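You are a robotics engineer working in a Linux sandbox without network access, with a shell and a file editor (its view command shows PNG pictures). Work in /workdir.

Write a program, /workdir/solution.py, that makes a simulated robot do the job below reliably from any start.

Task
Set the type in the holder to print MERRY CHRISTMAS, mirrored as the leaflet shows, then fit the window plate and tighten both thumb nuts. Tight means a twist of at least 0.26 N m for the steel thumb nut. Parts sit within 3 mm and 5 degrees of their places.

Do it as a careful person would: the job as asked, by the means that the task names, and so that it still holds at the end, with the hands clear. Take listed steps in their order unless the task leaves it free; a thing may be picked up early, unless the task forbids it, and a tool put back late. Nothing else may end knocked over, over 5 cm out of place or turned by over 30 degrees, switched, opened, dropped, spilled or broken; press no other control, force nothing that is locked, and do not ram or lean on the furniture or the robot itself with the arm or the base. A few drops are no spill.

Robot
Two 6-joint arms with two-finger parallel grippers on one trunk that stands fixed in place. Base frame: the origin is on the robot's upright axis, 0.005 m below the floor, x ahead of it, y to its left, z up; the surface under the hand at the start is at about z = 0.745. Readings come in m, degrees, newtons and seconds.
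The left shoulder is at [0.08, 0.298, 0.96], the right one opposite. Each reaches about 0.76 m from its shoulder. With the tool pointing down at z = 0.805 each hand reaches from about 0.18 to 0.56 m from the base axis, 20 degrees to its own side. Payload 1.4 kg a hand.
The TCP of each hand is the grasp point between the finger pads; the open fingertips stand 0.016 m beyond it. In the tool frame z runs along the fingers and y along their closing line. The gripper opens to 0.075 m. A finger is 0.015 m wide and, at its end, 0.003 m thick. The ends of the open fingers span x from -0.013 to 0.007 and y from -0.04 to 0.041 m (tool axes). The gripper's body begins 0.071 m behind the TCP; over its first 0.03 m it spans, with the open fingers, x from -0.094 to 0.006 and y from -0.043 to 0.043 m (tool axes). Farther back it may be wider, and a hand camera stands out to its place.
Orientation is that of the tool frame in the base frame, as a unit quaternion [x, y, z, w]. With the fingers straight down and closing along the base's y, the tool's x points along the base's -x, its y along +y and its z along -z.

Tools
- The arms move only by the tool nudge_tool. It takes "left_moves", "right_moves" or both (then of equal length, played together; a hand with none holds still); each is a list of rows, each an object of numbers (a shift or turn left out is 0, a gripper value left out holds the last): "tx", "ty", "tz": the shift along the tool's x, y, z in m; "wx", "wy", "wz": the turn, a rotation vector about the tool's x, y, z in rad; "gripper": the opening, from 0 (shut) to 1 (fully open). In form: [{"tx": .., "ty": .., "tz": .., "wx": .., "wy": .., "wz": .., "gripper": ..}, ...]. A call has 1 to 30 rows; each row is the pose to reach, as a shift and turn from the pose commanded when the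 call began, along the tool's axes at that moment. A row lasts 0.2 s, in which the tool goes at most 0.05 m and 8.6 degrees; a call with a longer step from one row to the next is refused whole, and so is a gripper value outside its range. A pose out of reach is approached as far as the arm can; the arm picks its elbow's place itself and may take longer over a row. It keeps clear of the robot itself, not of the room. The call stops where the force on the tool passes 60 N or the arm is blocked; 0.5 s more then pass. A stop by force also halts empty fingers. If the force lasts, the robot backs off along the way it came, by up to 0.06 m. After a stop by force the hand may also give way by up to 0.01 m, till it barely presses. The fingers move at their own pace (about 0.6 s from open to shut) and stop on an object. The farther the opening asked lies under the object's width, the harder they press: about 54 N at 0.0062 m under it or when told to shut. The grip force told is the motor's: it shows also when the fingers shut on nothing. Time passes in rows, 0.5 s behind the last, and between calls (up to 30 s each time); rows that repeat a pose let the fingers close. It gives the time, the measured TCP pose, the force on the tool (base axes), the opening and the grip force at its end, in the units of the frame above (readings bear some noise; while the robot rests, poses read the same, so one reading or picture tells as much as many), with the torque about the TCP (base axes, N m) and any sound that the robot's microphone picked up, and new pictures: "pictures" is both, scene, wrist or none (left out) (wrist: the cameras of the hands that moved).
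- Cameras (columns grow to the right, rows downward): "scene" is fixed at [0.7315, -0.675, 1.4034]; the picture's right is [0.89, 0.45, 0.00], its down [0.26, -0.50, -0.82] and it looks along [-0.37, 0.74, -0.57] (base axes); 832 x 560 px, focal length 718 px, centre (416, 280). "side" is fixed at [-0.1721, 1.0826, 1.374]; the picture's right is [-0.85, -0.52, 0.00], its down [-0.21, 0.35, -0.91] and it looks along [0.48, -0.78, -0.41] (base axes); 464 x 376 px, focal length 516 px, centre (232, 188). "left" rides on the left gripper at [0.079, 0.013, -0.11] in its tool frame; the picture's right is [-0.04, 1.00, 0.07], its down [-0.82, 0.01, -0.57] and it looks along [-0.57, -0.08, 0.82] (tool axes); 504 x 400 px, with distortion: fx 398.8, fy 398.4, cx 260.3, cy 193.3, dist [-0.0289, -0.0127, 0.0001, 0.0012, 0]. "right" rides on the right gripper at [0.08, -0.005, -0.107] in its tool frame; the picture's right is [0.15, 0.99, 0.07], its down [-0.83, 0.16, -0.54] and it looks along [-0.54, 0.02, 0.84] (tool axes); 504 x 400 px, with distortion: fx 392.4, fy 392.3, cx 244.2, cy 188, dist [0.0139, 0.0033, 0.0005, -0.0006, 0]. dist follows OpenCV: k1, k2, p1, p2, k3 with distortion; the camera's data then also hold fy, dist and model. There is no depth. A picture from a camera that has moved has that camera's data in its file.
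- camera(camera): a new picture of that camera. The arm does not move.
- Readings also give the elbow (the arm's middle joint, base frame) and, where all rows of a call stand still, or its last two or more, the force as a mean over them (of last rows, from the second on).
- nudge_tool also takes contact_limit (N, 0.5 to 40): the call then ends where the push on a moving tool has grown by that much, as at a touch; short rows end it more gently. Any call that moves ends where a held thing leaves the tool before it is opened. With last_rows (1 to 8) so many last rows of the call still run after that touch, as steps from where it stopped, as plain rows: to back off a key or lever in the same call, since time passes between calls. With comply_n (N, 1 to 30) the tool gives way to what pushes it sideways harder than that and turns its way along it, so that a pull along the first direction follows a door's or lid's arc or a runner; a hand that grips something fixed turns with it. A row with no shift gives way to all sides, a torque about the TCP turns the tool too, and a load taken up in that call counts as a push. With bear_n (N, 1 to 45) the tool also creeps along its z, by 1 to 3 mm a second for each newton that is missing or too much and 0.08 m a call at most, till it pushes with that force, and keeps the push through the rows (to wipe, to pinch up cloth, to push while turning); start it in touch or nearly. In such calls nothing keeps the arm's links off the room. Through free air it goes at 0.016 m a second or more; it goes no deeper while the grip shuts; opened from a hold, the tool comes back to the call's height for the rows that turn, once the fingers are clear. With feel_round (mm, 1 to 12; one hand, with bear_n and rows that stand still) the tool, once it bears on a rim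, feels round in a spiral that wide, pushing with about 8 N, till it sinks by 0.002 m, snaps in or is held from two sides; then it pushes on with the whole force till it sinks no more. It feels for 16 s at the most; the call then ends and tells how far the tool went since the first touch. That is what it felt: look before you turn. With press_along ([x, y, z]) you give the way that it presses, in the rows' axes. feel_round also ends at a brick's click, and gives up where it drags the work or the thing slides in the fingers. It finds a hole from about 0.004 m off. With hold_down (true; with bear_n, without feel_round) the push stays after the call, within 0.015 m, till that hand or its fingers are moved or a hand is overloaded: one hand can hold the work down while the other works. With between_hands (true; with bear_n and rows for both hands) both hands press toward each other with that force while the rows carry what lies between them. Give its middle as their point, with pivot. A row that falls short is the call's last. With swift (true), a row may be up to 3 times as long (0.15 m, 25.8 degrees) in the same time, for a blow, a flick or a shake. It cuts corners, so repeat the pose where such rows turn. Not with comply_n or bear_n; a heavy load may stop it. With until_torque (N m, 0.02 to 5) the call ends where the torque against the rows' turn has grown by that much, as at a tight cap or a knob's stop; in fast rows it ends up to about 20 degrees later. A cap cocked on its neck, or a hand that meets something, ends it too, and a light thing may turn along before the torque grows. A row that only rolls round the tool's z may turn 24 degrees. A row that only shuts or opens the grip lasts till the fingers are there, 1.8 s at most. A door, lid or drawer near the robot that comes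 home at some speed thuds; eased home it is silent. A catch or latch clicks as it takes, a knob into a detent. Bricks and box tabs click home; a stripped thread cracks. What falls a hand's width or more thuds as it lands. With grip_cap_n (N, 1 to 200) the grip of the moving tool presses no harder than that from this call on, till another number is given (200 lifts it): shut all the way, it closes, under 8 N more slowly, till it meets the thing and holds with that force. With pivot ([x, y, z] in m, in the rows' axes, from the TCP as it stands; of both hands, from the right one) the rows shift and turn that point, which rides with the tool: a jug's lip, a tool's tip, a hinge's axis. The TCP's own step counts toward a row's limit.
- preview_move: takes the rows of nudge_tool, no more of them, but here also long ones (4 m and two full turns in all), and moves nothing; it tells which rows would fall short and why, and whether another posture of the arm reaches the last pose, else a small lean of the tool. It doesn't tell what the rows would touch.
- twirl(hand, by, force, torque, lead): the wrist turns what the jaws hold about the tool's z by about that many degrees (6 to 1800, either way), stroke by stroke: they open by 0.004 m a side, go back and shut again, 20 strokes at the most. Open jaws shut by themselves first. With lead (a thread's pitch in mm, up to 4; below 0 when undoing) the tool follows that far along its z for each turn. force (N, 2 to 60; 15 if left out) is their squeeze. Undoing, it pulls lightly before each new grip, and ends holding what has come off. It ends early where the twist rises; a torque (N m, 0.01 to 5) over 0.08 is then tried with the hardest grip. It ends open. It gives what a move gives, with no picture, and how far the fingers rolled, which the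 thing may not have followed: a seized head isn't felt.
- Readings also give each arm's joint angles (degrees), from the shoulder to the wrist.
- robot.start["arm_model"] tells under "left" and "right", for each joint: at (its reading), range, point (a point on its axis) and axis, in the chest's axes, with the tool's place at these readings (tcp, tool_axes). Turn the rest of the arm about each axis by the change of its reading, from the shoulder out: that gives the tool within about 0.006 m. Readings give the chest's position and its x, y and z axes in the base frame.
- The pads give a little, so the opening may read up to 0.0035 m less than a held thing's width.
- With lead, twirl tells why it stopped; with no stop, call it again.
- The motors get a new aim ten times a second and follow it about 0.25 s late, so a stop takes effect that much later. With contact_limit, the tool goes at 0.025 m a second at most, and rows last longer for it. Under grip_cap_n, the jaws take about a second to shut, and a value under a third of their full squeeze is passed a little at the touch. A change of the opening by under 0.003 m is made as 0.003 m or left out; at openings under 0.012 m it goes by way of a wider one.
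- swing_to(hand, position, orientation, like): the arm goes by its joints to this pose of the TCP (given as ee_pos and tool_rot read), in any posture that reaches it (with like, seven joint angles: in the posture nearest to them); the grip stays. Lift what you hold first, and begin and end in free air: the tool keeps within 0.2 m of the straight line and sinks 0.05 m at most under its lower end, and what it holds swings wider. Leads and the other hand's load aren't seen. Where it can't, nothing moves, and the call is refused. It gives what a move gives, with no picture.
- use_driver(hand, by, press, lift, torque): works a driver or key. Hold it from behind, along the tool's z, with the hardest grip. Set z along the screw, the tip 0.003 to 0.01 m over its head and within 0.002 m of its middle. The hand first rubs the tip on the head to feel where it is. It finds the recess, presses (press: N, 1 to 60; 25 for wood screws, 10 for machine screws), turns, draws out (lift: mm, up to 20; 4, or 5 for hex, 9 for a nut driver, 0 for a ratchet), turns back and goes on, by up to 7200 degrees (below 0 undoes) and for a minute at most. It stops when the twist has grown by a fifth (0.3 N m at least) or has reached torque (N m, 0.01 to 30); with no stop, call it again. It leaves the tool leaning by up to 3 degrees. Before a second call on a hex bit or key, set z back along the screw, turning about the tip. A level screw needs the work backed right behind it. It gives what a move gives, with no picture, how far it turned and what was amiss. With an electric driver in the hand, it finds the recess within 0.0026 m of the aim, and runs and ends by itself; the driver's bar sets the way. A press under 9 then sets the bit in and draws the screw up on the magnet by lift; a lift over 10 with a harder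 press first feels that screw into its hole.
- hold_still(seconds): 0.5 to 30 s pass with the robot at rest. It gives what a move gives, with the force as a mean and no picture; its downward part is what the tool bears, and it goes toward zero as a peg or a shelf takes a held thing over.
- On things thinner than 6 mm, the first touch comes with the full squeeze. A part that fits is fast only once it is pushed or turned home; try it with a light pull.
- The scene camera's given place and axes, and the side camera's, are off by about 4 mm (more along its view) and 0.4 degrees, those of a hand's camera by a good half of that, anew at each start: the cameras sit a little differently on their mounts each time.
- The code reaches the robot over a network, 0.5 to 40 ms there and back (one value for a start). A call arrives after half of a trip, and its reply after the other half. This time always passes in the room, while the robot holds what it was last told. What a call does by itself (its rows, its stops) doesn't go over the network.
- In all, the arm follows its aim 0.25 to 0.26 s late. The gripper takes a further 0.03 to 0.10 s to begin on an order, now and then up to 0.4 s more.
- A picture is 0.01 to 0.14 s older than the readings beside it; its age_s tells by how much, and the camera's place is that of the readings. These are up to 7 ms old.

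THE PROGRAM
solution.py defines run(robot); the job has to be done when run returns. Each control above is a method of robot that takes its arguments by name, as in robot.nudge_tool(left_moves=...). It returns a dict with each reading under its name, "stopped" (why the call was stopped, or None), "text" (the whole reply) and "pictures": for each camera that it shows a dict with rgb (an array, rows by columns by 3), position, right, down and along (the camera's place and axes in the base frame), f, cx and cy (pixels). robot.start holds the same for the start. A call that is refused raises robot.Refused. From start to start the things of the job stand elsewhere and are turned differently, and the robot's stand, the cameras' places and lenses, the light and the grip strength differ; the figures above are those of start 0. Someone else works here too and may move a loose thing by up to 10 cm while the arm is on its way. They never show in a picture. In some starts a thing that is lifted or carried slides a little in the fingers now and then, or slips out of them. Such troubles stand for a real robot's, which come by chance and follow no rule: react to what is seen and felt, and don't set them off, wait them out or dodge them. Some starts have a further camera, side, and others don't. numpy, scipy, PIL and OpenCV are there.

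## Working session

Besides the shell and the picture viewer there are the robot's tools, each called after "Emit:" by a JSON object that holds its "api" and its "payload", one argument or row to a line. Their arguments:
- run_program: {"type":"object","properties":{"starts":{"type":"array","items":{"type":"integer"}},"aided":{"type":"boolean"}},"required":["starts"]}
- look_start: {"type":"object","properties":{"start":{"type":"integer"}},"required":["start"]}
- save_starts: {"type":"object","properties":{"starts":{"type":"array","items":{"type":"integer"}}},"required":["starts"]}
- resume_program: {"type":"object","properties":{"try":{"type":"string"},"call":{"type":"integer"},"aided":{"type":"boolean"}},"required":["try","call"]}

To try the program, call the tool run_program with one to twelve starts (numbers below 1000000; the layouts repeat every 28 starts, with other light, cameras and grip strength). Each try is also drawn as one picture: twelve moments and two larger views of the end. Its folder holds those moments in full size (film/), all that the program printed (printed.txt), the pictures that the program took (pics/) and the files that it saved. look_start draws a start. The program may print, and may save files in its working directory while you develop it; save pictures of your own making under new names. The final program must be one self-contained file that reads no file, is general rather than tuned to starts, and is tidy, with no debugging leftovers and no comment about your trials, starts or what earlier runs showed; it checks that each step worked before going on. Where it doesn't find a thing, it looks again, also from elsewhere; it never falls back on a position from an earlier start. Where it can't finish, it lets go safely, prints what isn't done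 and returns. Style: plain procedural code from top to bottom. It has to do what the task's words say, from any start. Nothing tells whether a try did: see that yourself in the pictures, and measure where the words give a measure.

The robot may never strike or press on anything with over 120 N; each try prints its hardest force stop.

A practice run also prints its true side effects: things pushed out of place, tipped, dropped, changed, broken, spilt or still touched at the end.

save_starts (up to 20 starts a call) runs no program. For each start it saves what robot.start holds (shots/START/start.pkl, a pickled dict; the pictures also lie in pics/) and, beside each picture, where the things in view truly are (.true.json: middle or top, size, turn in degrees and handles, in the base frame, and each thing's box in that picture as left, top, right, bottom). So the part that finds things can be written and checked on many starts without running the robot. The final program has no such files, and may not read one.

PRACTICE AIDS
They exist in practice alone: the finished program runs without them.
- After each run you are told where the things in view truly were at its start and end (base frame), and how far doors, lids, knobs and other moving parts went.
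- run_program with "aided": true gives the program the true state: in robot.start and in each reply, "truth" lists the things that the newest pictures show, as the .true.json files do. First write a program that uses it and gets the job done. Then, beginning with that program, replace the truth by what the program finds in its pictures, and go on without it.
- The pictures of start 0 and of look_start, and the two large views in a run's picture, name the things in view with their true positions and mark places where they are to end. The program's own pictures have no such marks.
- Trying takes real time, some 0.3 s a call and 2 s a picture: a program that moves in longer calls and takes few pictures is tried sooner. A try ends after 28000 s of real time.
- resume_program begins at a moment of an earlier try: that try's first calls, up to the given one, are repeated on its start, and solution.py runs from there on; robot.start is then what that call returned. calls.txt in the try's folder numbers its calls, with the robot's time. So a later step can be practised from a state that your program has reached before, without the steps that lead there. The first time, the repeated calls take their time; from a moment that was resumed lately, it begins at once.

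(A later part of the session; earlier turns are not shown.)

```bash
cd /workdir && cat src/c_motion.py src/d_vision.py
```

```text
# ---------------------------------------------------------------- the hands' shape

def finger_points():
    """Points all over one finger, from its inner face at y = 0."""
    points = []
    for depth in np.r_[0:32:4, 34:91:8] * MM:
        flare = np.interp(depth, (0, 0.03, 0.05, 0.06, 0.066), (0.0055, 0.033, 0.054, 0.072, 0.094))
        thickness = np.interp(depth, (0, 0.028, 0.07), (0.002, 0.007, 0.022))
        points += [(x, y, TIP[2] - depth) for x in np.linspace(-flare, 0.006, 4 + int(flare / 0.011))
                   for y in (0, thickness)]
    return np.array(points)


FINGER = finger_points()
CORNERS = np.array(list(itertools.product((-1, 1), repeat=3)))


def fingers(width):
    return [(FINGER + [0, width / 2, 0]) * [1, side, 1] for side in (1, -1)]


def hand_points(hand, width):
    return np.vstack(fingers(width) + [apply(arms[hand]["camera"], CORNERS * 0.016 - [0, 0, 0.013])])


def lowest(hand, poses, width=FULL_OPENING):
    return (poses[..., 2, :3] @ hand_points(hand, width).T).min(-1) + poses[..., 2, 3]


# ---------------------------------------------------------------- moving

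def take_readings(reply):
    for hand in HANDS:
        arm, side = arms[hand], SIDE[hand]
        q = (np.delete(reply[hand + "_joint angles"], 2) - [0, 0, 90, 90, 90, 0]) * DEG * [-side, 1, 1, 1, side, side]
        slope = jacobian(hand, q)[:3]
        miss = reply[hand + "_ee_pos"] - forward(hand, q)[:3, 3]
        arm["q"] = q = q + slope.T @ np.linalg.solve(slope @ slope.T + 0.01 * np.eye(3), miss)
        arm["links"] = np.clip(arm.get("links", q), q - PLAY, q + PLAY)
        arm["width"] = reply[hand + "_gripper_width"]
        arm["torque"] = np.array(reply[hand + "_ft_torque"])
    return reply


def tool(hand):
    return true_pose(hand, arms[hand]["links"], arms[hand]["errors"])


def swing(hand, pose):
    """Go to a pose as the motors read it; this also makes the commanded pose known."""
    take_readings(world["robot"].swing_to(hand=hand, position=pose[:3, 3].tolist(),
                                          orientation=Rotation.from_matrix(pose[:3, :3]).as_quat().tolist()))
    arms[hand].update(command=pose, aim=inverse(hand, pose)[0])


def command(hand, joint_rows, width=None, **options):
    """Give the motors a list of aims, one for each row."""
    arm, poses = arms[hand], []
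    for pose in forward(hand, np.asarray(joint_rows)):
        last = poses[-1] if poses else arm["command"]
        step = offset(pose, last)
        parts = 1 + int(max(norm(step[:3]) / 0.049, norm(step[3:]) / (8.4 * DEG)))
        poses += [displaced(last, step * (k + 1) / parts) for k in range(parts)]
    while poses:
        back, rows = inv(arm["command"]), []
        while poses and len(rows) < 30:
            step = offset(back @ poses[0], np.eye(4))
            if norm(step[3:]) > 2.0:
                break
            rows.append(dict(zip(("tx", "ty", "tz", "wx", "wy", "wz"), step.round(7).tolist())))
            arm["command"] = poses.pop(0)
        if width is not None:
            rows[0]["gripper"] = float(np.clip(width / FULL_OPENING, 0, 1))
        reply = take_readings(world["robot"].nudge_tool(**{hand + "_moves": rows}, **options))
        if reply["stopped"]:
            swing(hand, forward(hand, arm["q"]))
            return reply
    arm["aim"] = np.array(joint_rows[-1])
    return reply


def dead_band(hand, q):
    """The middle and the half width of the band of aims in which friction keeps each joint still."""
    load = weight_torque(hand, q)
    back, forth = arms[hand]["drag"]
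    return DROOP * load + (back + forth) / 2, FRICTION + LOAD_FRICTION * np.abs(load) + (forth - back) / 2


def follow(hand, path, width=None):
    """Lead the joints along a path, one point a row, aiming ahead by their friction and lag."""
    path = np.vstack([arms[hand]["q"], path])
    speed = np.gradient(np.vstack([path[0], path, path[-1]]), axis=0)[1:-1] / 0.2
    middle, friction = dead_band(hand, path)
    rows = path + middle + friction * np.tanh(speed / (0.1 * DEG)) + LAG * speed
    return command(hand, np.vstack([rows, path[-1] + middle[-1]]), width)


def grip(hand, width, force=200):
    """Open or shut the fingers while the arm stays as it is."""
    command(hand, [arms[hand]["aim"]] * 3, width, grip_cap_n=force)
    return arms[hand]["width"]


def miss_of(hand, links, goal, point):
    there = shift(*point)
    return offset(goal @ there, true_pose(hand, links, arms[hand]["errors"]) @ there)


def step_to(hand, goal, slack, point=TIP, pace=0.006, width=None):
    """One short move. The big joints stick and slip, so it uses as few of them as the slack allows.

    slack: how far the point may end off sideways and in height, and the tool in tilt and in yaw."""
    arm, allowed = arms[hand], np.repeat(slack, (2, 1, 2, 1))
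    for big in ((), (1,), (0,), (0, 1), (1, 2), (0, 1, 2)):
        joints, links = list(big) + [3, 4, 5], arm["links"].copy()
        for _ in range(3):
            slope = jacobian(hand, links + arm["errors"][6:12], point)[:, joints] / allowed[:, None]
            pull = slope.T @ (miss_of(hand, links, goal, point) / allowed)
            links[joints] += np.linalg.solve(slope.T @ slope + 100 * np.eye(len(joints)), pull)
        if np.abs(miss_of(hand, links, goal, point) / allowed).max() < 0.8:
            break
    change = links - arm["links"]
    start, moving = arm["q"], np.abs(change) > 0.03 * DEG
    target = np.clip(np.where(moving, links + PLAY * np.sign(change), start), *JOINT_RANGE)
    rows = 1 + int(max(norm(miss_of(hand, arm["links"], goal, point)[:3]), 0.1 * np.abs(change).max()) / pace)
    follow(hand, np.linspace(start, target, rows + 1)[1:], width)
    return target - start, arm["q"] - start


def steer(hand, goal, slack, point=TIP, tries=6):
    """Bring the tool to a pose close by in free air, learning the joints' friction on the way."""
    arm = arms[hand]
    for count in range(tries + 1):
        there = np.all(np.abs(miss_of(hand, arm["links"], goal, point)) < np.repeat(slack, (2, 1, 2, 1)))
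        dbg("   steer", miss_of(hand, arm["links"], goal, point) / np.repeat((MM, DEG), 3))
        if there or count == tries:
            return there
        wanted, got = step_to(hand, goal, slack, point)
        short = np.clip(wanted - got, -0.4 * DEG, 0.4 * DEG) * [wanted < -0.05 * DEG, wanted > 0.05 * DEG]
        arm["drag"] = np.clip(arm["drag"] + 0.3 * short, -0.6 * DEG, 0.6 * DEG)


def raised(hand, pose):
    """The pose lifted clear of everything on the table; far out, it also comes a little nearer."""
    lift = max(TRAVEL_HEIGHT - lowest(hand, pose), 0)
    inward = (SHOULDER[hand] - pose[:3, 3]) * [1, 1, 0]
    poses = shift(*(np.linspace(0, lift, 6)[:, None] * inward / norm(inward) + [0, 0, lift]).T) @ pose
    return poses[np.minimum(readings_for(hand, poses)[1], 3 * DEG).argmax()]


def travel(hand, goal, width=None):
    """Up, across above the things, and down to the goal."""
    arm, start = arms[hand], tool(hand)
    up = readings_for(hand, np.linspace(start, raised(hand, start), 4))[0]
    down = readings_for(hand, np.linspace(raised(hand, goal), goal, 4))[0]
    across = np.linspace(up[-1], down[0], 12)[1:-1]
    poses = true_pose(hand, across, arm["errors"])
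    across[:, 1] -= np.maximum(TRAVEL_HEIGHT - lowest(hand, poses), 0) / norm(poses[:, :2, 3] - SHOULDER[hand][:2], axis=1)
    path = np.clip(np.vstack([arm["q"], up[1:], across, down]), *JOINT_RANGE)
    poses = forward(hand, path)
    steps = np.array([offset(b, a) for a, b in zip(poses, poses[1:])])
    effort = np.max([norm(steps[:, :3] / [0.04, 0.04, 0.02], axis=1), norm(steps[:, 3:], axis=1) / (6.5 * DEG),
                     np.abs(np.diff(path, axis=0)).max(1) / (8 * DEG)], axis=0)
    effort = np.r_[0, np.cumsum(effort + 1e-6)]
    rows = np.arange(int(effort[-1]) + 3)
    progress = np.cumsum(np.minimum(np.minimum(rows + 1, rows[::-1] + 0.4), 3))
    progress *= effort[-1] / progress[-1]
    follow(hand, np.array([np.interp(progress, effort, joint) for joint in path.T]).T, width)


def rest_pose(hand):
    return tool_pose((0.24, 0.53 * SIDE[hand], 0.92), 40 * DEG * SIDE[hand], 10 * DEG)


def work_with(hand):
    """Get the other hand out of the way."""
    other = OTHER[hand]
    if norm(offset(rest_pose(other), tool(other))[:3]) > 0.05:
        travel(other, rest_pose(other))


def wake(robot):
    world.clear()
    world.update(robot=robot, unit=1.03 * MM, things=[], sightings=[])
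    for hand in HANDS:
        picture = robot.start["pictures"][hand]
        axes = Rotation.from_matrix(np.c_[picture["right"], picture["down"], picture["along"]]).as_matrix()
        read = pose_of(robot.start[hand + "_ee_pos"], Rotation.from_quat(robot.start[hand + "_tool_rot"]).as_matrix())
        mount = inv(read) @ pose_of(picture["position"], axes)
        arms[hand] = {"mount": mount, "camera": mount, "errors": USUAL_ERRORS, "drag": np.zeros((2, 6)),
                      "optics": optics_of(picture)}
    for hand in HANDS:
        swing(hand, rest_pose(hand))
    take_readings(robot.hold_still(seconds=0.5))


# ---------------------------------------------------------------- pictures

def optics_of(picture):
    lens = [[picture["f"], 0, picture["cx"] - 0.5], [0, picture.get("fy", picture["f"]), picture["cy"] - 0.5], [0, 0, 1]]
    return {"lens": np.array(lens), "dist": np.array(picture.get("dist", np.zeros(5)), float),
            "free": np.pad(np.ones(np.subtract(picture["rgb"].shape[:2], 6), np.float32), 3)}


def view_of(picture, pose):
    """A picture with its lens, its place and its brightness slopes."""
    rgb = picture["rgb"].astype(np.float32)
    soft = cv2.GaussianBlur(rgb, (0, 0), 0.8)
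    level = np.sqrt((cv2.blur(rgb.mean(2), (21, 21)) + 10) / 100)[..., None]
    return dict(optics_of(picture), pose=pose, rgb=cv2.GaussianBlur(rgb, (0, 0), 0.5),
                du=cv2.Sobel(soft, -1, 1, 0) / (8 * level), dv=cv2.Sobel(soft, -1, 0, 1) / (8 * level))


def past_fingers(hand, width):
    """The part of a hand's picture that the hand itself leaves free."""
    view = dict(arms[hand]["optics"], pose=arms[hand]["camera"])
    free = view["free"].copy()
    for points in fingers(width) + [CORNERS * [0.05, 0.06, 0.01] - [0.043, 0, 0.079]]:
        outline = cv2.convexHull(project(view, points).round().astype(np.int32))
        cv2.fillConvexPoly(free, outline, 0)
        cv2.polylines(free, [outline], True, 0, 9)
    return free


def look(hand):
    arm = arms[hand]
    view = view_of(world["robot"].camera(camera=hand)["pictures"][hand], tool(hand) @ arm["camera"])
    return dict(view, free=past_fingers(hand, arm["width"]), hand=hand, links=arm["links"])


def project(view, points):
    """Pixels of points; those behind or far beside the camera land outside the picture."""
    local = (points - view["pose"][:3, 3]) @ view["pose"][:3, :3]
    depth = np.maximum(local[..., 2], 1e-4)
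    x, y = np.clip(local[..., 0] / depth, -1.1, 1.1), np.clip(local[..., 1] / depth, -1.1, 1.1)
    k1, k2, p1, p2, _ = view["dist"]
    r2 = x * x + y * y
    bulge = 1 + r2 * (k1 + k2 * r2)
    x, y = x * bulge + 2 * p1 * x * y + p2 * (r2 + 2 * x * x), y * bulge + p1 * (r2 + 2 * y * y) + 2 * p2 * x * y
    lens = view["lens"]
    return np.stack([x * lens[0, 0] + lens[0, 2], y * lens[1, 1] + lens[1, 2]], -1)


def sight_lines(view, pixels):
    flat = cv2.undistortPoints(np.asarray(pixels, float).reshape(-1, 1, 2), view["lens"], view["dist"])[:, 0]
    return np.c_[flat, np.ones(len(flat))] @ view["pose"][:3, :3].T


def sample(image, pixels):
    """The image's values at pixels, 0 outside it."""
    flat = pixels.reshape(-1, 2).astype(np.float32)
    padded = np.zeros((len(flat) // 1024 + 1, 1024, 2), np.float32)
    padded.reshape(-1, 2)[:len(flat)] = flat
    values = cv2.remap(image, padded, None, cv2.INTER_LINEAR).reshape((-1,) + image.shape[2:])
    return values[:len(flat)].reshape(pixels.shape[:-1] + image.shape[2:])


def redness(rgb):
    """Above 0 for wood, well below 0 for the mat."""
    return (rgb[..., 0] - rgb[..., 1]) / (rgb[..., 0] + rgb[..., 1] + 10)


def level_grid(low, high, z, step):
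    """Points of a level plane: x grows with the row, y with the column."""
    x, y = np.meshgrid(np.arange(low[0], high[0], step), np.arange(low[1], high[1], step), indexing="ij")
    return np.stack([x, y, np.full_like(x, z)], -1)


def behind(eye, points, boxes, slack=0.2 * MM):
    """Which points are hidden from the eye by boxes (pairs of corners), all in one frame."""
    pace = (1 / (points - eye + 1e-12)).T
    a, b = (boxes[:, 0] + slack - eye)[..., None] * pace, (boxes[:, 1] - slack - eye)[..., None] * pace
    enter, leave = np.minimum(a, b).max(1), np.maximum(a, b).min(1)
    return ((enter < leave) & (enter < 1) & (leave > 0)).any(0)


def in_sight(view, shape, pose, covers=()):
    """The edge points of a shape at pose that the view shows. covers: (boxes, pose) of things in the way."""
    eye = view["pose"][:3, 3]
    own_eye, edges = apply(inv(pose), eye), shape["edges"]
    towards = own_eye - edges[:, :3]
    facing = (towards * edges[:, 6:9]).sum(1) >= 0.17 * norm(towards, axis=1) * norm(edges[:, 6:9], axis=1)
    edges = edges[facing & (sample(view["free"], project(view, apply(pose, edges[:, :3]))) > 0.99)]
    edges = edges[~behind(own_eye, edges[:, :3], shape["boxes"])]
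    for boxes, place in covers:
        back = inv(place)
        edges = edges[~behind(apply(back, eye), apply(back @ pose, edges[:, :3]), boxes, -0.7 * MM)]
    return edges


def edge_pixels(view, edges, pose):
    """Points, pixels and pixel normals (to the darker side, if one is known) of edge points."""
    points = apply(pose, edges[:, :3])
    pixels = project(view, points)
    along = project(view, points + 1e-4 * edges[:, 3:6] @ pose[:3, :3].T) - pixels
    return points, pixels, along[:, ::-1] * [-1, 1] / (norm(along, axis=1)[:, None] + 1e-12)


def edge_strength(view, pixels, normals, signed):
    """How strong an edge runs through each pixel across its normal."""
    du, dv = sample(view["du"], pixels), sample(view["dv"], pixels)
    nu, nv = normals[..., :1].astype(np.float32), normals[..., 1:].astype(np.float32)
    across, along = du * nu + dv * nv, du * nv - dv * nu
    size = np.sqrt(np.einsum("...k,...k", across, across) / 2.5)
    return np.where(signed, -across[..., 0], size), np.sqrt(np.einsum("...k,...k", along, along) / 2.5)


def edge_merit(view, pixels, normals, signed):
    across, along = edge_strength(view, pixels, normals, signed)
    clear = np.maximum(across - 1.5 * along - 0.4, 0)
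    return clear / (clear + 1.5)


def merits(views, shape, pose, shifts, covers=()):
    """How well (0 to 1) the shape's edges are borne out at the pose moved by each of the shifts."""
    total, count = np.zeros(len(shifts)), 0.1 * len(shape["edges"])
    for view in views:
        edges = in_sight(view, shape, pose, covers)
        if len(edges):
            points, _, normals = edge_pixels(view, edges, pose)
            pixels = project(view, points + shifts[:, None])
            total += edge_merit(view, pixels, normals, edges[:, 6:9].any(1)).sum(1)
            count += len(edges)
    return total / count


def merit(views, shape, pose, covers=()):
    return merits(views, shape, pose, np.zeros((1, 3)), covers)[0]


def edge_matches(view, edges, pose, reach):
    """Points and normals of edge points, the picture's edge nearest to each, and the weight of that match."""
    points, pixels, normals = edge_pixels(view, edges, pose)
    steps = np.arange(-reach - 0.5, reach + 0.6, 0.5)
    line = pixels[:, None] + steps[:, None] * normals[:, None]
    across, along = edge_strength(view, line, normals[:, None], edges[:, 6:9].any(1)[:, None])
    left, middle, right = across[:, :-2], across[:, 1:-1], across[:, 2:]
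    clear = np.maximum(middle - along[:, 1:-1] - 0.4, 0) * ((middle >= left) & (middle > right))
    best = (np.sqrt(clear) * np.exp(-(steps[1:-1] / reach) ** 2)).argmax(1)
    left, middle, right, clear = (a[np.arange(len(best)), best] for a in (left, middle, right, clear))
    found = steps[best + 1] + 0.25 * np.clip((right - left) / np.maximum(2 * middle - left - right, 1e-6), -1, 1)
    return points, normals, pixels + found[:, None] * normals, clear / (clear + 2.5)


def fit(views, shape, pose, spread, reaches=(4, 2.5, 1.5), covers=(), axes=np.eye(3), prior=None):
    """Refine a pose on the edges in the views. spread: how far it may be off, in shift and turn about axes.

    Gives the pose and the information matrix that the pictures alone lend it."""
    prior = pose if prior is None else prior
    frame = np.kron(np.eye(2), axes)
    firmness = frame @ np.diag(1 / np.square(spread)) @ frame.T
    information = np.zeros((6, 6))
    for reach in reaches:
        seen = [(view, in_sight(view, shape, pose, covers)) for view in views]
        matches = [(view, edges[:, :3]) + edge_matches(view, edges, pose, reach)[1:] for view, edges in seen if len(edges)]
        for _ in range(3):
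            information, pull = np.zeros((6, 6)), firmness @ offset(prior, pose)
            for view, own, normals, found, weight in matches:
                points = apply(pose, own)
                pixels = project(view, points + 1e-5 * np.eye(4, 3)[:, None])
                slope = ((pixels[:3] - pixels[3]) * normals).sum(2).T / 1e-5
                slope = np.c_[slope, np.cross(points - pose[:3, 3], slope)]
                miss = ((found - pixels[3]) * normals).sum(1)
                trust = weight / (1 + (miss / (0.4 * reach)) ** 2) / 0.7 ** 2
                information += (slope * trust[:, None]).T @ slope
                pull += slope.T @ (trust * miss)
            pose = displaced(pose, np.linalg.solve(information + firmness, pull))
    return pose, information


def edge_line(start, end, step, face=(0, 0, 0)):
    """Edge points: place, direction and, where the face to its left is the brighter one, that face's normal."""
    start, end = np.array(start, float), np.array(end, float)
    length = norm(end - start) + 1e-9
    count = max(1, round(length / step))
    places = start + (np.arange(count)[:, None] + 0.5) / count * (end - start)
    return np.c_[places, np.tile(np.r_[(end - start) / length, face], (count, 1))]


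def edge_loop(corners, z, step, face=(0, 0, 0)):
    return np.vstack([edge_line((*a, z), (*b, z), step, face) for a, b in zip(corners, corners[1:] + corners[:1])])


def rectangle(half_x, half_y, y=0.0):
    return [(-half_x, y - half_y), (half_x, y - half_y), (half_x, y + half_y), (-half_x, y + half_y)]


def circle(radius, count, x=0.0):
    return [(x + radius * np.cos(a), radius * np.sin(a)) for a in np.arange(count) * 2 * np.pi / count]


def box(half_x, half_y, bottom, top, x=0.0, y=0.0):
    return np.array([[x - half_x, y - half_y, bottom], [x + half_x, y + half_y, top]])


def shape_of(edges, boxes, unit):
    boxes = np.array(boxes) * unit
    corners = np.vstack([(low + high) / 2 + CORNERS * (high - low) / 2 for low, high in boxes])
    middle = (corners.min(0) + corners.max(0)) / 2
    return {"edges": np.vstack(edges) * np.r_[[unit] * 3, [1] * 6], "boxes": boxes, "corners": corners, "middle": middle,
            "radius": norm(corners - middle, axis=1).max()}


def square_shifts(reach, step):
    line = np.arange(-round(reach / step), round(reach / step) + 1) * step
    return np.array([(x, y, 0) for x in line for y in line])
```

```bash
cd /workdir && cat src/e_shapes.py src/f_calibrate.py
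```

```text
# ---------------------------------------------------------------- the parts' shapes, in 260ths of the holder's length

UP = (0, 0, 1)
HOLDER_HEIGHT, POCKET_DEPTH, STUD_X, STUD_HEIGHT = 19.5, 6.5, 115, 18.5
PLATE_THICKNESS, NUT_RADIUS, NUT_HEIGHT, FACE_HEIGHT = 4, 13, 10, 28.5

# The mirrored type faces: stroke width, half width and half height of the face, and strokes as x, y, x, y, ...
FACES = {
    "A": (2.1, 9, 6.1, [(-5.1, -7, 0, 7, 5.1, -7), (-3, -2, 3, -2)]),
    "C": (2.2, 9, 9, [(-4.6, 3.4, -2.3, 5.2, 1, 5.4, 3.4, 4.2, 4.6, 1.4, 4.6, -1.4, 3.4, -4.2, 1, -5.4, -2.3, -5.2,
                       -4.6, -3.4)]),
    "E": (2.6, 5.4, 6.7, [(-6, 5.8, 6, 5.8), (-6, -5.8, 6, -5.8), (4, -6, 4, 6), (-3.7, 0, 4, 0)]),
    "H": (2.5, 9, 6.2, [(-4, -7, -4, 7), (4, -7, 4, 7), (-4, 0.2, 4, 0.2)]),
    "I": (2.9, 9, 7.1, [(0, -7, 0, 7)]),
    "M": (1.5, 9, 7, [(-3.7, -7, -3.7, 7), (3.7, -7, 3.7, 7), (-3.4, 7, 0, -6.3, 3.4, 7)]),
    "R": (2.3, 9, 6.2, [(4.1, -7, 4.1, 7), (4, 5.4, -1.8, 5.5, -4.3, 3.7, -4.3, 1.3, -2, -0.6, 4, -0.4),
                        (-1.3, -0.8, -5.2, -7)]),
    "S": (2.4, 9, 9, [(-4, 4.5, -1.3, 6, 2, 5.8, 4.1, 4, 3.6, 1.4, -4, -0.9, -4.7, -4, -2.1, -5.8, 2.3, -5.7, 4.5, -3.9)]),
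    "T": (2.8, 5.8, 7, [(-6, 6.1, 6, 6.1), (0, -7, 0, 6)]),
    "Y": (2.5, 9, 6.8, [(-4.9, 7, 0, -1, 4.9, 7), (0, -1, 0, -7)]),
    "*": (1.2, 9, 9, [(0, 0, 0, 6.9), (-2, 6.05, 0, 4.15, 2, 6.05)]),
}


def holder_shape(unit):
    """Origin in the middle of the top face, y toward the short pocket."""
    edges = [edge_loop(rectangle(130, 42), 0, 4), edge_loop(rectangle(130, 42), -HOLDER_HEIGHT, 8)]
    for half_length, y in ((79.3, -21), (61.8, 21)):
        edges += [edge_loop(rectangle(half_length, 13.2, y)[::-1], 0, 4, UP),
                  edge_loop(rectangle(half_length, 13.2, y), -POCKET_DEPTH, 6, UP)]
    boxes = [box(130, 42, -HOLDER_HEIGHT, -POCKET_DEPTH), box(130, 7.8, -HOLDER_HEIGHT, 0)]
    for side in (1, -1):
        boxes += [box(130, 3.9, -HOLDER_HEIGHT, 0, 0, side * 38.1), box(25.35, 42, -HOLDER_HEIGHT, 0, side * 104.65),
                  box(34.1, 21, -HOLDER_HEIGHT, 0, side * 95.9, 21), box(3, 3, -1, STUD_HEIGHT, side * STUD_X)]
    return shape_of(edges, boxes, unit)


def plate_shape(unit):
    """Origin in the middle of the lower face, y toward the short window."""
    side = [(97.5, -40), (97.5, -17), (134, -17), (134, 17), (97.5, 17), (97.5, 40)]
    edges = [edge_loop(circle(3.5, 10, x), PLATE_THICKNESS, 3) for x in (STUD_X, -STUD_X)]
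    for z, step in ((PLATE_THICKNESS, 4), (0, 8)):
        edges += [edge_loop(corners, z, step) for corners in
                  (side + [(-x, -y) for x, y in side], rectangle(81.5, 10.7, -21), rectangle(64, 10.7, 21))]
    parts = [(81.5, 10.3, 0, 0)]
    for s in (1, -1):
        parts += [(97.5, 4.15, 0, s * 35.85), (8, 40, s * 89.5, 0), (16.75, 20, s * 80.75, 20), (26.25, 17, s * 107.75, 0)]
    return shape_of(edges, [box(a, b, 0, PLATE_THICKNESS, x, y) for a, b, x, y in parts], unit)


def nut_shape(unit):
    """Origin in the middle of the lower face."""
    edges = [edge_loop(circle(NUT_RADIUS, 40), NUT_HEIGHT, 9), edge_loop(circle(3, 14)[::-1], NUT_HEIGHT, 9, UP)]
    return shape_of(edges, [box(NUT_RADIUS * np.cos(a), NUT_RADIUS * np.sin(a), 0, NUT_HEIGHT)
                            for a in np.array([22, 45, 68]) * DEG], unit)


@functools.cache
def ink(sign):
    """A type face as seen from above: 20 x 20 units, ten pixels to the unit, rows along its y."""
    width, half_width, half_height, strokes = FACES[sign]
    image = np.zeros((201, 201), np.uint8)
    for stroke, angle in itertools.product(strokes, np.arange(6 if sign == "*" else 1) * 60 * DEG):
        corners = np.reshape(stroke, (-1, 2)) @ spin(2, angle)[:2, :2]
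        cv2.polylines(image, [np.int32(corners * 10 + 100.5)], False, 1, round(width * 10 - 0.5))
    away = np.abs(np.arange(-100, 101)) / 10
    return image * (away <= half_width) * (away[:, None] <= half_height)


@functools.cache
def block_shape(unit, sign=None):
    """Origin in the middle of the foot's sole, y toward the letter's head."""
    edges = [edge_loop(rectangle(8.5, 12.5), z, 2.5) for z in (0, 5.7)] + [edge_loop(rectangle(8.25, 9.3), 27.8, 1.5)]
    for y in (1, -1):
        edges.append(edge_line((-8.5, 9.4 * y, 5.7), (8.5, 9.4 * y, 5.7), 2.5))
        for x in (8.5, -8.5):
            edges += [edge_line((x, 9.4 * y, 6.5), (x, 9.4 * y, 26.5), 2), edge_line((x, 12.5 * y, 0), (x, 12.5 * y, 5.7), 2)]
    for outline in cv2.findContours(ink(sign), cv2.RETR_LIST, cv2.CHAIN_APPROX_NONE)[0] if sign else ():
        edges.append(edge_loop((outline[::15, 0] / 10 - 10).tolist(), FACE_HEIGHT, 9, UP))
    return shape_of(edges, [box(8.5, 12.5, 0, 5.7), box(8.5, 9.4, 0, 27.8)], unit)


def thing_of(kind, pose, sign=None):
    unit = world["unit"]
    shape = block_shape(unit, sign) if kind == "block" else \
        {"holder": holder_shape, "plate": plate_shape, "nut": nut_shape}[kind](unit)
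    return {"kind": kind, "sign": sign, "shape": shape, "pose": pose}


def middle_of(thing):
    return apply(thing["pose"], thing["shape"]["middle"])


def covers_for(thing, reach=0.07):
    """The other things that may hide a part of this one."""
    return [(other["shape"]["boxes"], other["pose"]) for other in world["things"] if other is not thing and
            norm(middle_of(other) - middle_of(thing)) < thing["shape"]["radius"] + other["shape"]["radius"] + reach]


def off_mat(points):
    """How far points lie outside the mat's outline (below 0: inside)."""
    return (np.abs(apply(inv(world["mat"]), points))[..., :2] - world["mat size"]).max(-1)


def floor_at(points):
    return np.where(off_mat(points) < 0, MAT_TOP, TABLE_TOP)


def resting(shape, axes, place, floor):
    """The pose with these axes whose middle is over the place and whose lowest corner is on the floor."""
    x, y, _ = place - axes[:3, :3] @ shape["middle"]
    return pose_of((x, y, floor - (shape["corners"] @ axes[2, :3]).min()), axes[:3, :3])


# ---------------------------------------------------------------- calibrating the arms on the holder

def viewpoints(hand, point, distances, leans, yaws):
    """Tool poses within reach that show the point in the free upper part of the picture, with their joint angles."""
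    arm = arms[hand]
    line = sight_lines(dict(arm["optics"], pose=arm["camera"]), (252, 90))[0]
    azimuth = np.arctan2(*(point - SHOULDER[hand])[1::-1])
    distance, lean, yaw = np.array(list(itertools.product(distances, leans, yaws))).T
    seen = arm["camera"][:3, 3] + distance[:, None] * line / norm(line)
    poses = shift(*point) @ spin(2, azimuth) @ spin(1, -lean) @ spin(2, yaw - azimuth) @ spin(1, np.pi) @ shift(*-seen.T)
    q, room = readings_for(hand, poses)
    good = (room > 4 * DEG) & (lowest(hand, poses) > MAT_TOP + 0.055) & (poses[:, 0, 3] > 0.17)
    return poses[good], q[good]


def holder_by_colour(view):
    """Roughly where a wooden oblong lies on the green mat, and how well (0 to 1) it stands out."""
    grid = level_grid((0.3, -0.42), (0.8, 0.42), MAT_TOP + 0.015, 0.004)
    pixels = project(view, grid)
    free, tint = sample(view["free"], pixels), redness(sample(view["rgb"], pixels))
    greenest = np.percentile(tint, 5)
    wood, mat = free * (tint > greenest + 0.22), free * (tint < greenest + 0.12)
    patch, best = level_grid((-0.18, -0.18), (0.181, 0.181), 0, 0.004), (0, None)
    for yaw, unit in itertools.product(np.arange(-135, -44, 3) * DEG, np.array([0.92, 1, 1.08, 1.16]) * MM):
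        beyond = (np.abs(apply(spin(2, -yaw), patch))[..., :2] / unit - [131, 46]).max(2)
        inside, ring = np.float32(beyond < 0), np.float32((beyond > 0) & (beyond < 16))
        score = cv2.filter2D(wood, -1, inside / inside.sum()) * cv2.filter2D(mat, -1, ring / ring.sum())
        if score.max() >= best[0]:
            x, y, _ = grid.reshape(-1, 3)[score.argmax()]
            best = (score.max(), shift(x, y, MAT_TOP + HOLDER_HEIGHT * world["unit"]) @ spin(2, yaw))
    return best


def sight_holder(view, guess):
    """Fit the holder in one view near a guess. Gives the sighting for the calibration, or None."""
    shape, shifts, trials = holder_shape(world["unit"]), square_shifts(0.014, 0.002), []
    sparse, spread = dict(shape, edges=shape["edges"][::3]), np.repeat((0.02, 0.08), 3)
    for yaw in (0, -3 * DEG, 3 * DEG):
        start = guess @ spin(2, yaw)
        for pose in (start, shift(*shifts[merits([view], sparse, start, shifts).argmax()]) @ start):
            pose = fit([view], sparse, pose, spread, (14, 9, 6, 4))[0]
            slides = np.arange(-0.07, 0.07, 0.001)[:, None] * pose[:3, 0]
            pose = shift(*slides[merits([view], shape, pose, slides).argmax()]) @ pose
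            pose, information = fit([view], shape, pose, spread, (4, 2.5, 1.5))
            trials.append((merit([view], shape, pose), pose, information))
        score, pose, information = max(trials, key=lambda trial: trial[0])
        if score > 0.6:
            break
    dbg("sight", score, offset(pose, guess) / np.repeat((MM, DEG), 3))
    if score < 0.53:
        return None
    scatter = 3 * inv(information + np.diag(spread ** -2)) + np.diag(np.repeat((0.5 * MM, 0.08 * DEG), 3) ** 2)
    seen = inv(view["pose"]) @ pose
    seen[:3, 3] /= world["unit"]
    return {"hand": view["hand"], "links": view["links"], "seen": seen, "weight": inv(np.linalg.cholesky(scatter))}


def adjust_arms():
    """Find the arms' and cameras' errors and the holder's place and size that explain all sightings of it."""
    hands = [hand for hand in HANDS if any(sighting["hand"] == hand for sighting in world["sightings"])]
    data = {hand: [np.array([sighting[key] for sighting in world["sightings"] if sighting["hand"] == hand])
                   for key in ("links", "seen", "weight")] for hand in hands}
    start = world["holder"]["pose"]

    def misfit(x):
        world["unit"] = unit = (1.03 + 0.05 * x[3]) * MM
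        holder = shift(*start[:2, 3] + 0.1 * x[:2], MAT_TOP + HOLDER_HEIGHT * unit) @ spin(2, heading(start) + x[2])
        world["holder"]["pose"], misses = holder, [x]
        for hand, own in zip(hands, x[4:].reshape(-1, 24)):
            arm, (links, seen, weight) = arms[hand], data[hand]
            arm["errors"] = USUAL_ERRORS + own[:18] * ERROR_SPREAD
            arm["camera"] = displaced(arm["mount"], own[18:] * MOUNT_SPREAD)
            camera = true_pose(hand, links, arm["errors"]) @ arm["camera"]
            places = (camera @ (seen[:, :, 3:] * [[unit], [unit], [unit], [1]]))[:, :3, 0] - holder[:3, 3]
            turns = turn_vector((camera @ seen)[:, :3, :3] @ holder[:3, :3].T)
            miss = (weight @ np.c_[places, turns][..., None])[..., 0]
            misses.append((miss / (1 + (miss ** 2).sum(1, keepdims=True) / 25) ** 0.25).ravel())
        return np.concatenate(misses)

    misses = misfit(least_squares(misfit, np.zeros(4 + 24 * len(hands)), method="lm", ftol=1e-3).x)
    return norm(misses[4 + 24 * len(hands):].reshape(-1, 6), axis=1)


def find_holder(hand):
    """Look about for the holder with an arm that is not calibrated yet."""
    known = [world["holder"]["pose"][:2, 3]] if "holder" in world else []
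    for x, y in known + [(0.53, 0), (0.53, -0.15), (0.53, 0.15), (0.43, 0), (0.63, 0)]:
        aim = np.array([x, y, MAT_TOP])
        for distance in (0.4, 0.34):
            poses, _ = viewpoints(hand, aim, [distance], np.arange(10, 51, 10) * DEG, [0])
            if not len(poses):
                break
            travel(hand, poses[0], FULL_OPENING)
            view = look(hand)
            score, guess = holder_by_colour(view)
            dbg("colour", score, guess[:2, 3], heading(guess) / DEG)
            sighting = score > 0.5 and sight_holder(view, guess)
            if sighting:
                world.setdefault("holder", {"kind": "holder", "pose": guess})
                return sighting
            if score < 0.1:
                break
            aim = guess[:3, 3]
    raise Unfinished("the type holder was not found")


def calibrate(hand):
    """Look at the holder from postures that differ as much as possible."""
    work_with(hand)
    world["sightings"].append(find_holder(hand))
    adjust_arms()
    holder = world["holder"]
    poses, joints = viewpoints(hand, holder["pose"][:3, 3], (0.23, 0.3, 0.38), np.arange(-10, 41, 10) * DEG,
                               heading(holder["pose"]) + np.arange(-10, 191, 20) * DEG)
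    safe = (lowest(hand, poses) > TRAVEL_HEIGHT) & (poses[:, 0, 3] < holder["pose"][0, 3] + 0.03)
    poses, joints = poses[safe], joints[safe] * [3, 1, 1, 1.5, 2, 1]
    chosen = [joints[:, 5].argmin()]
    for _ in range(8):
        chosen.append(norm(joints[:, None] - joints[chosen], axis=2).min(1).argmax())
    for view in tour(hand, poses[chosen]):
        sighting = sight_holder(view, holder["pose"])
        if sighting:
            world["sightings"].append(sighting)
            misses = adjust_arms()
    dbg("calibrated", hand, misses, world["unit"] / MM, "\n", arms[hand]["errors"][:3] / MM, arms[hand]["errors"][3:12] / DEG, offset(arms[hand]["camera"], arms[hand]["mount"]) / np.repeat((MM, DEG), 3))
```

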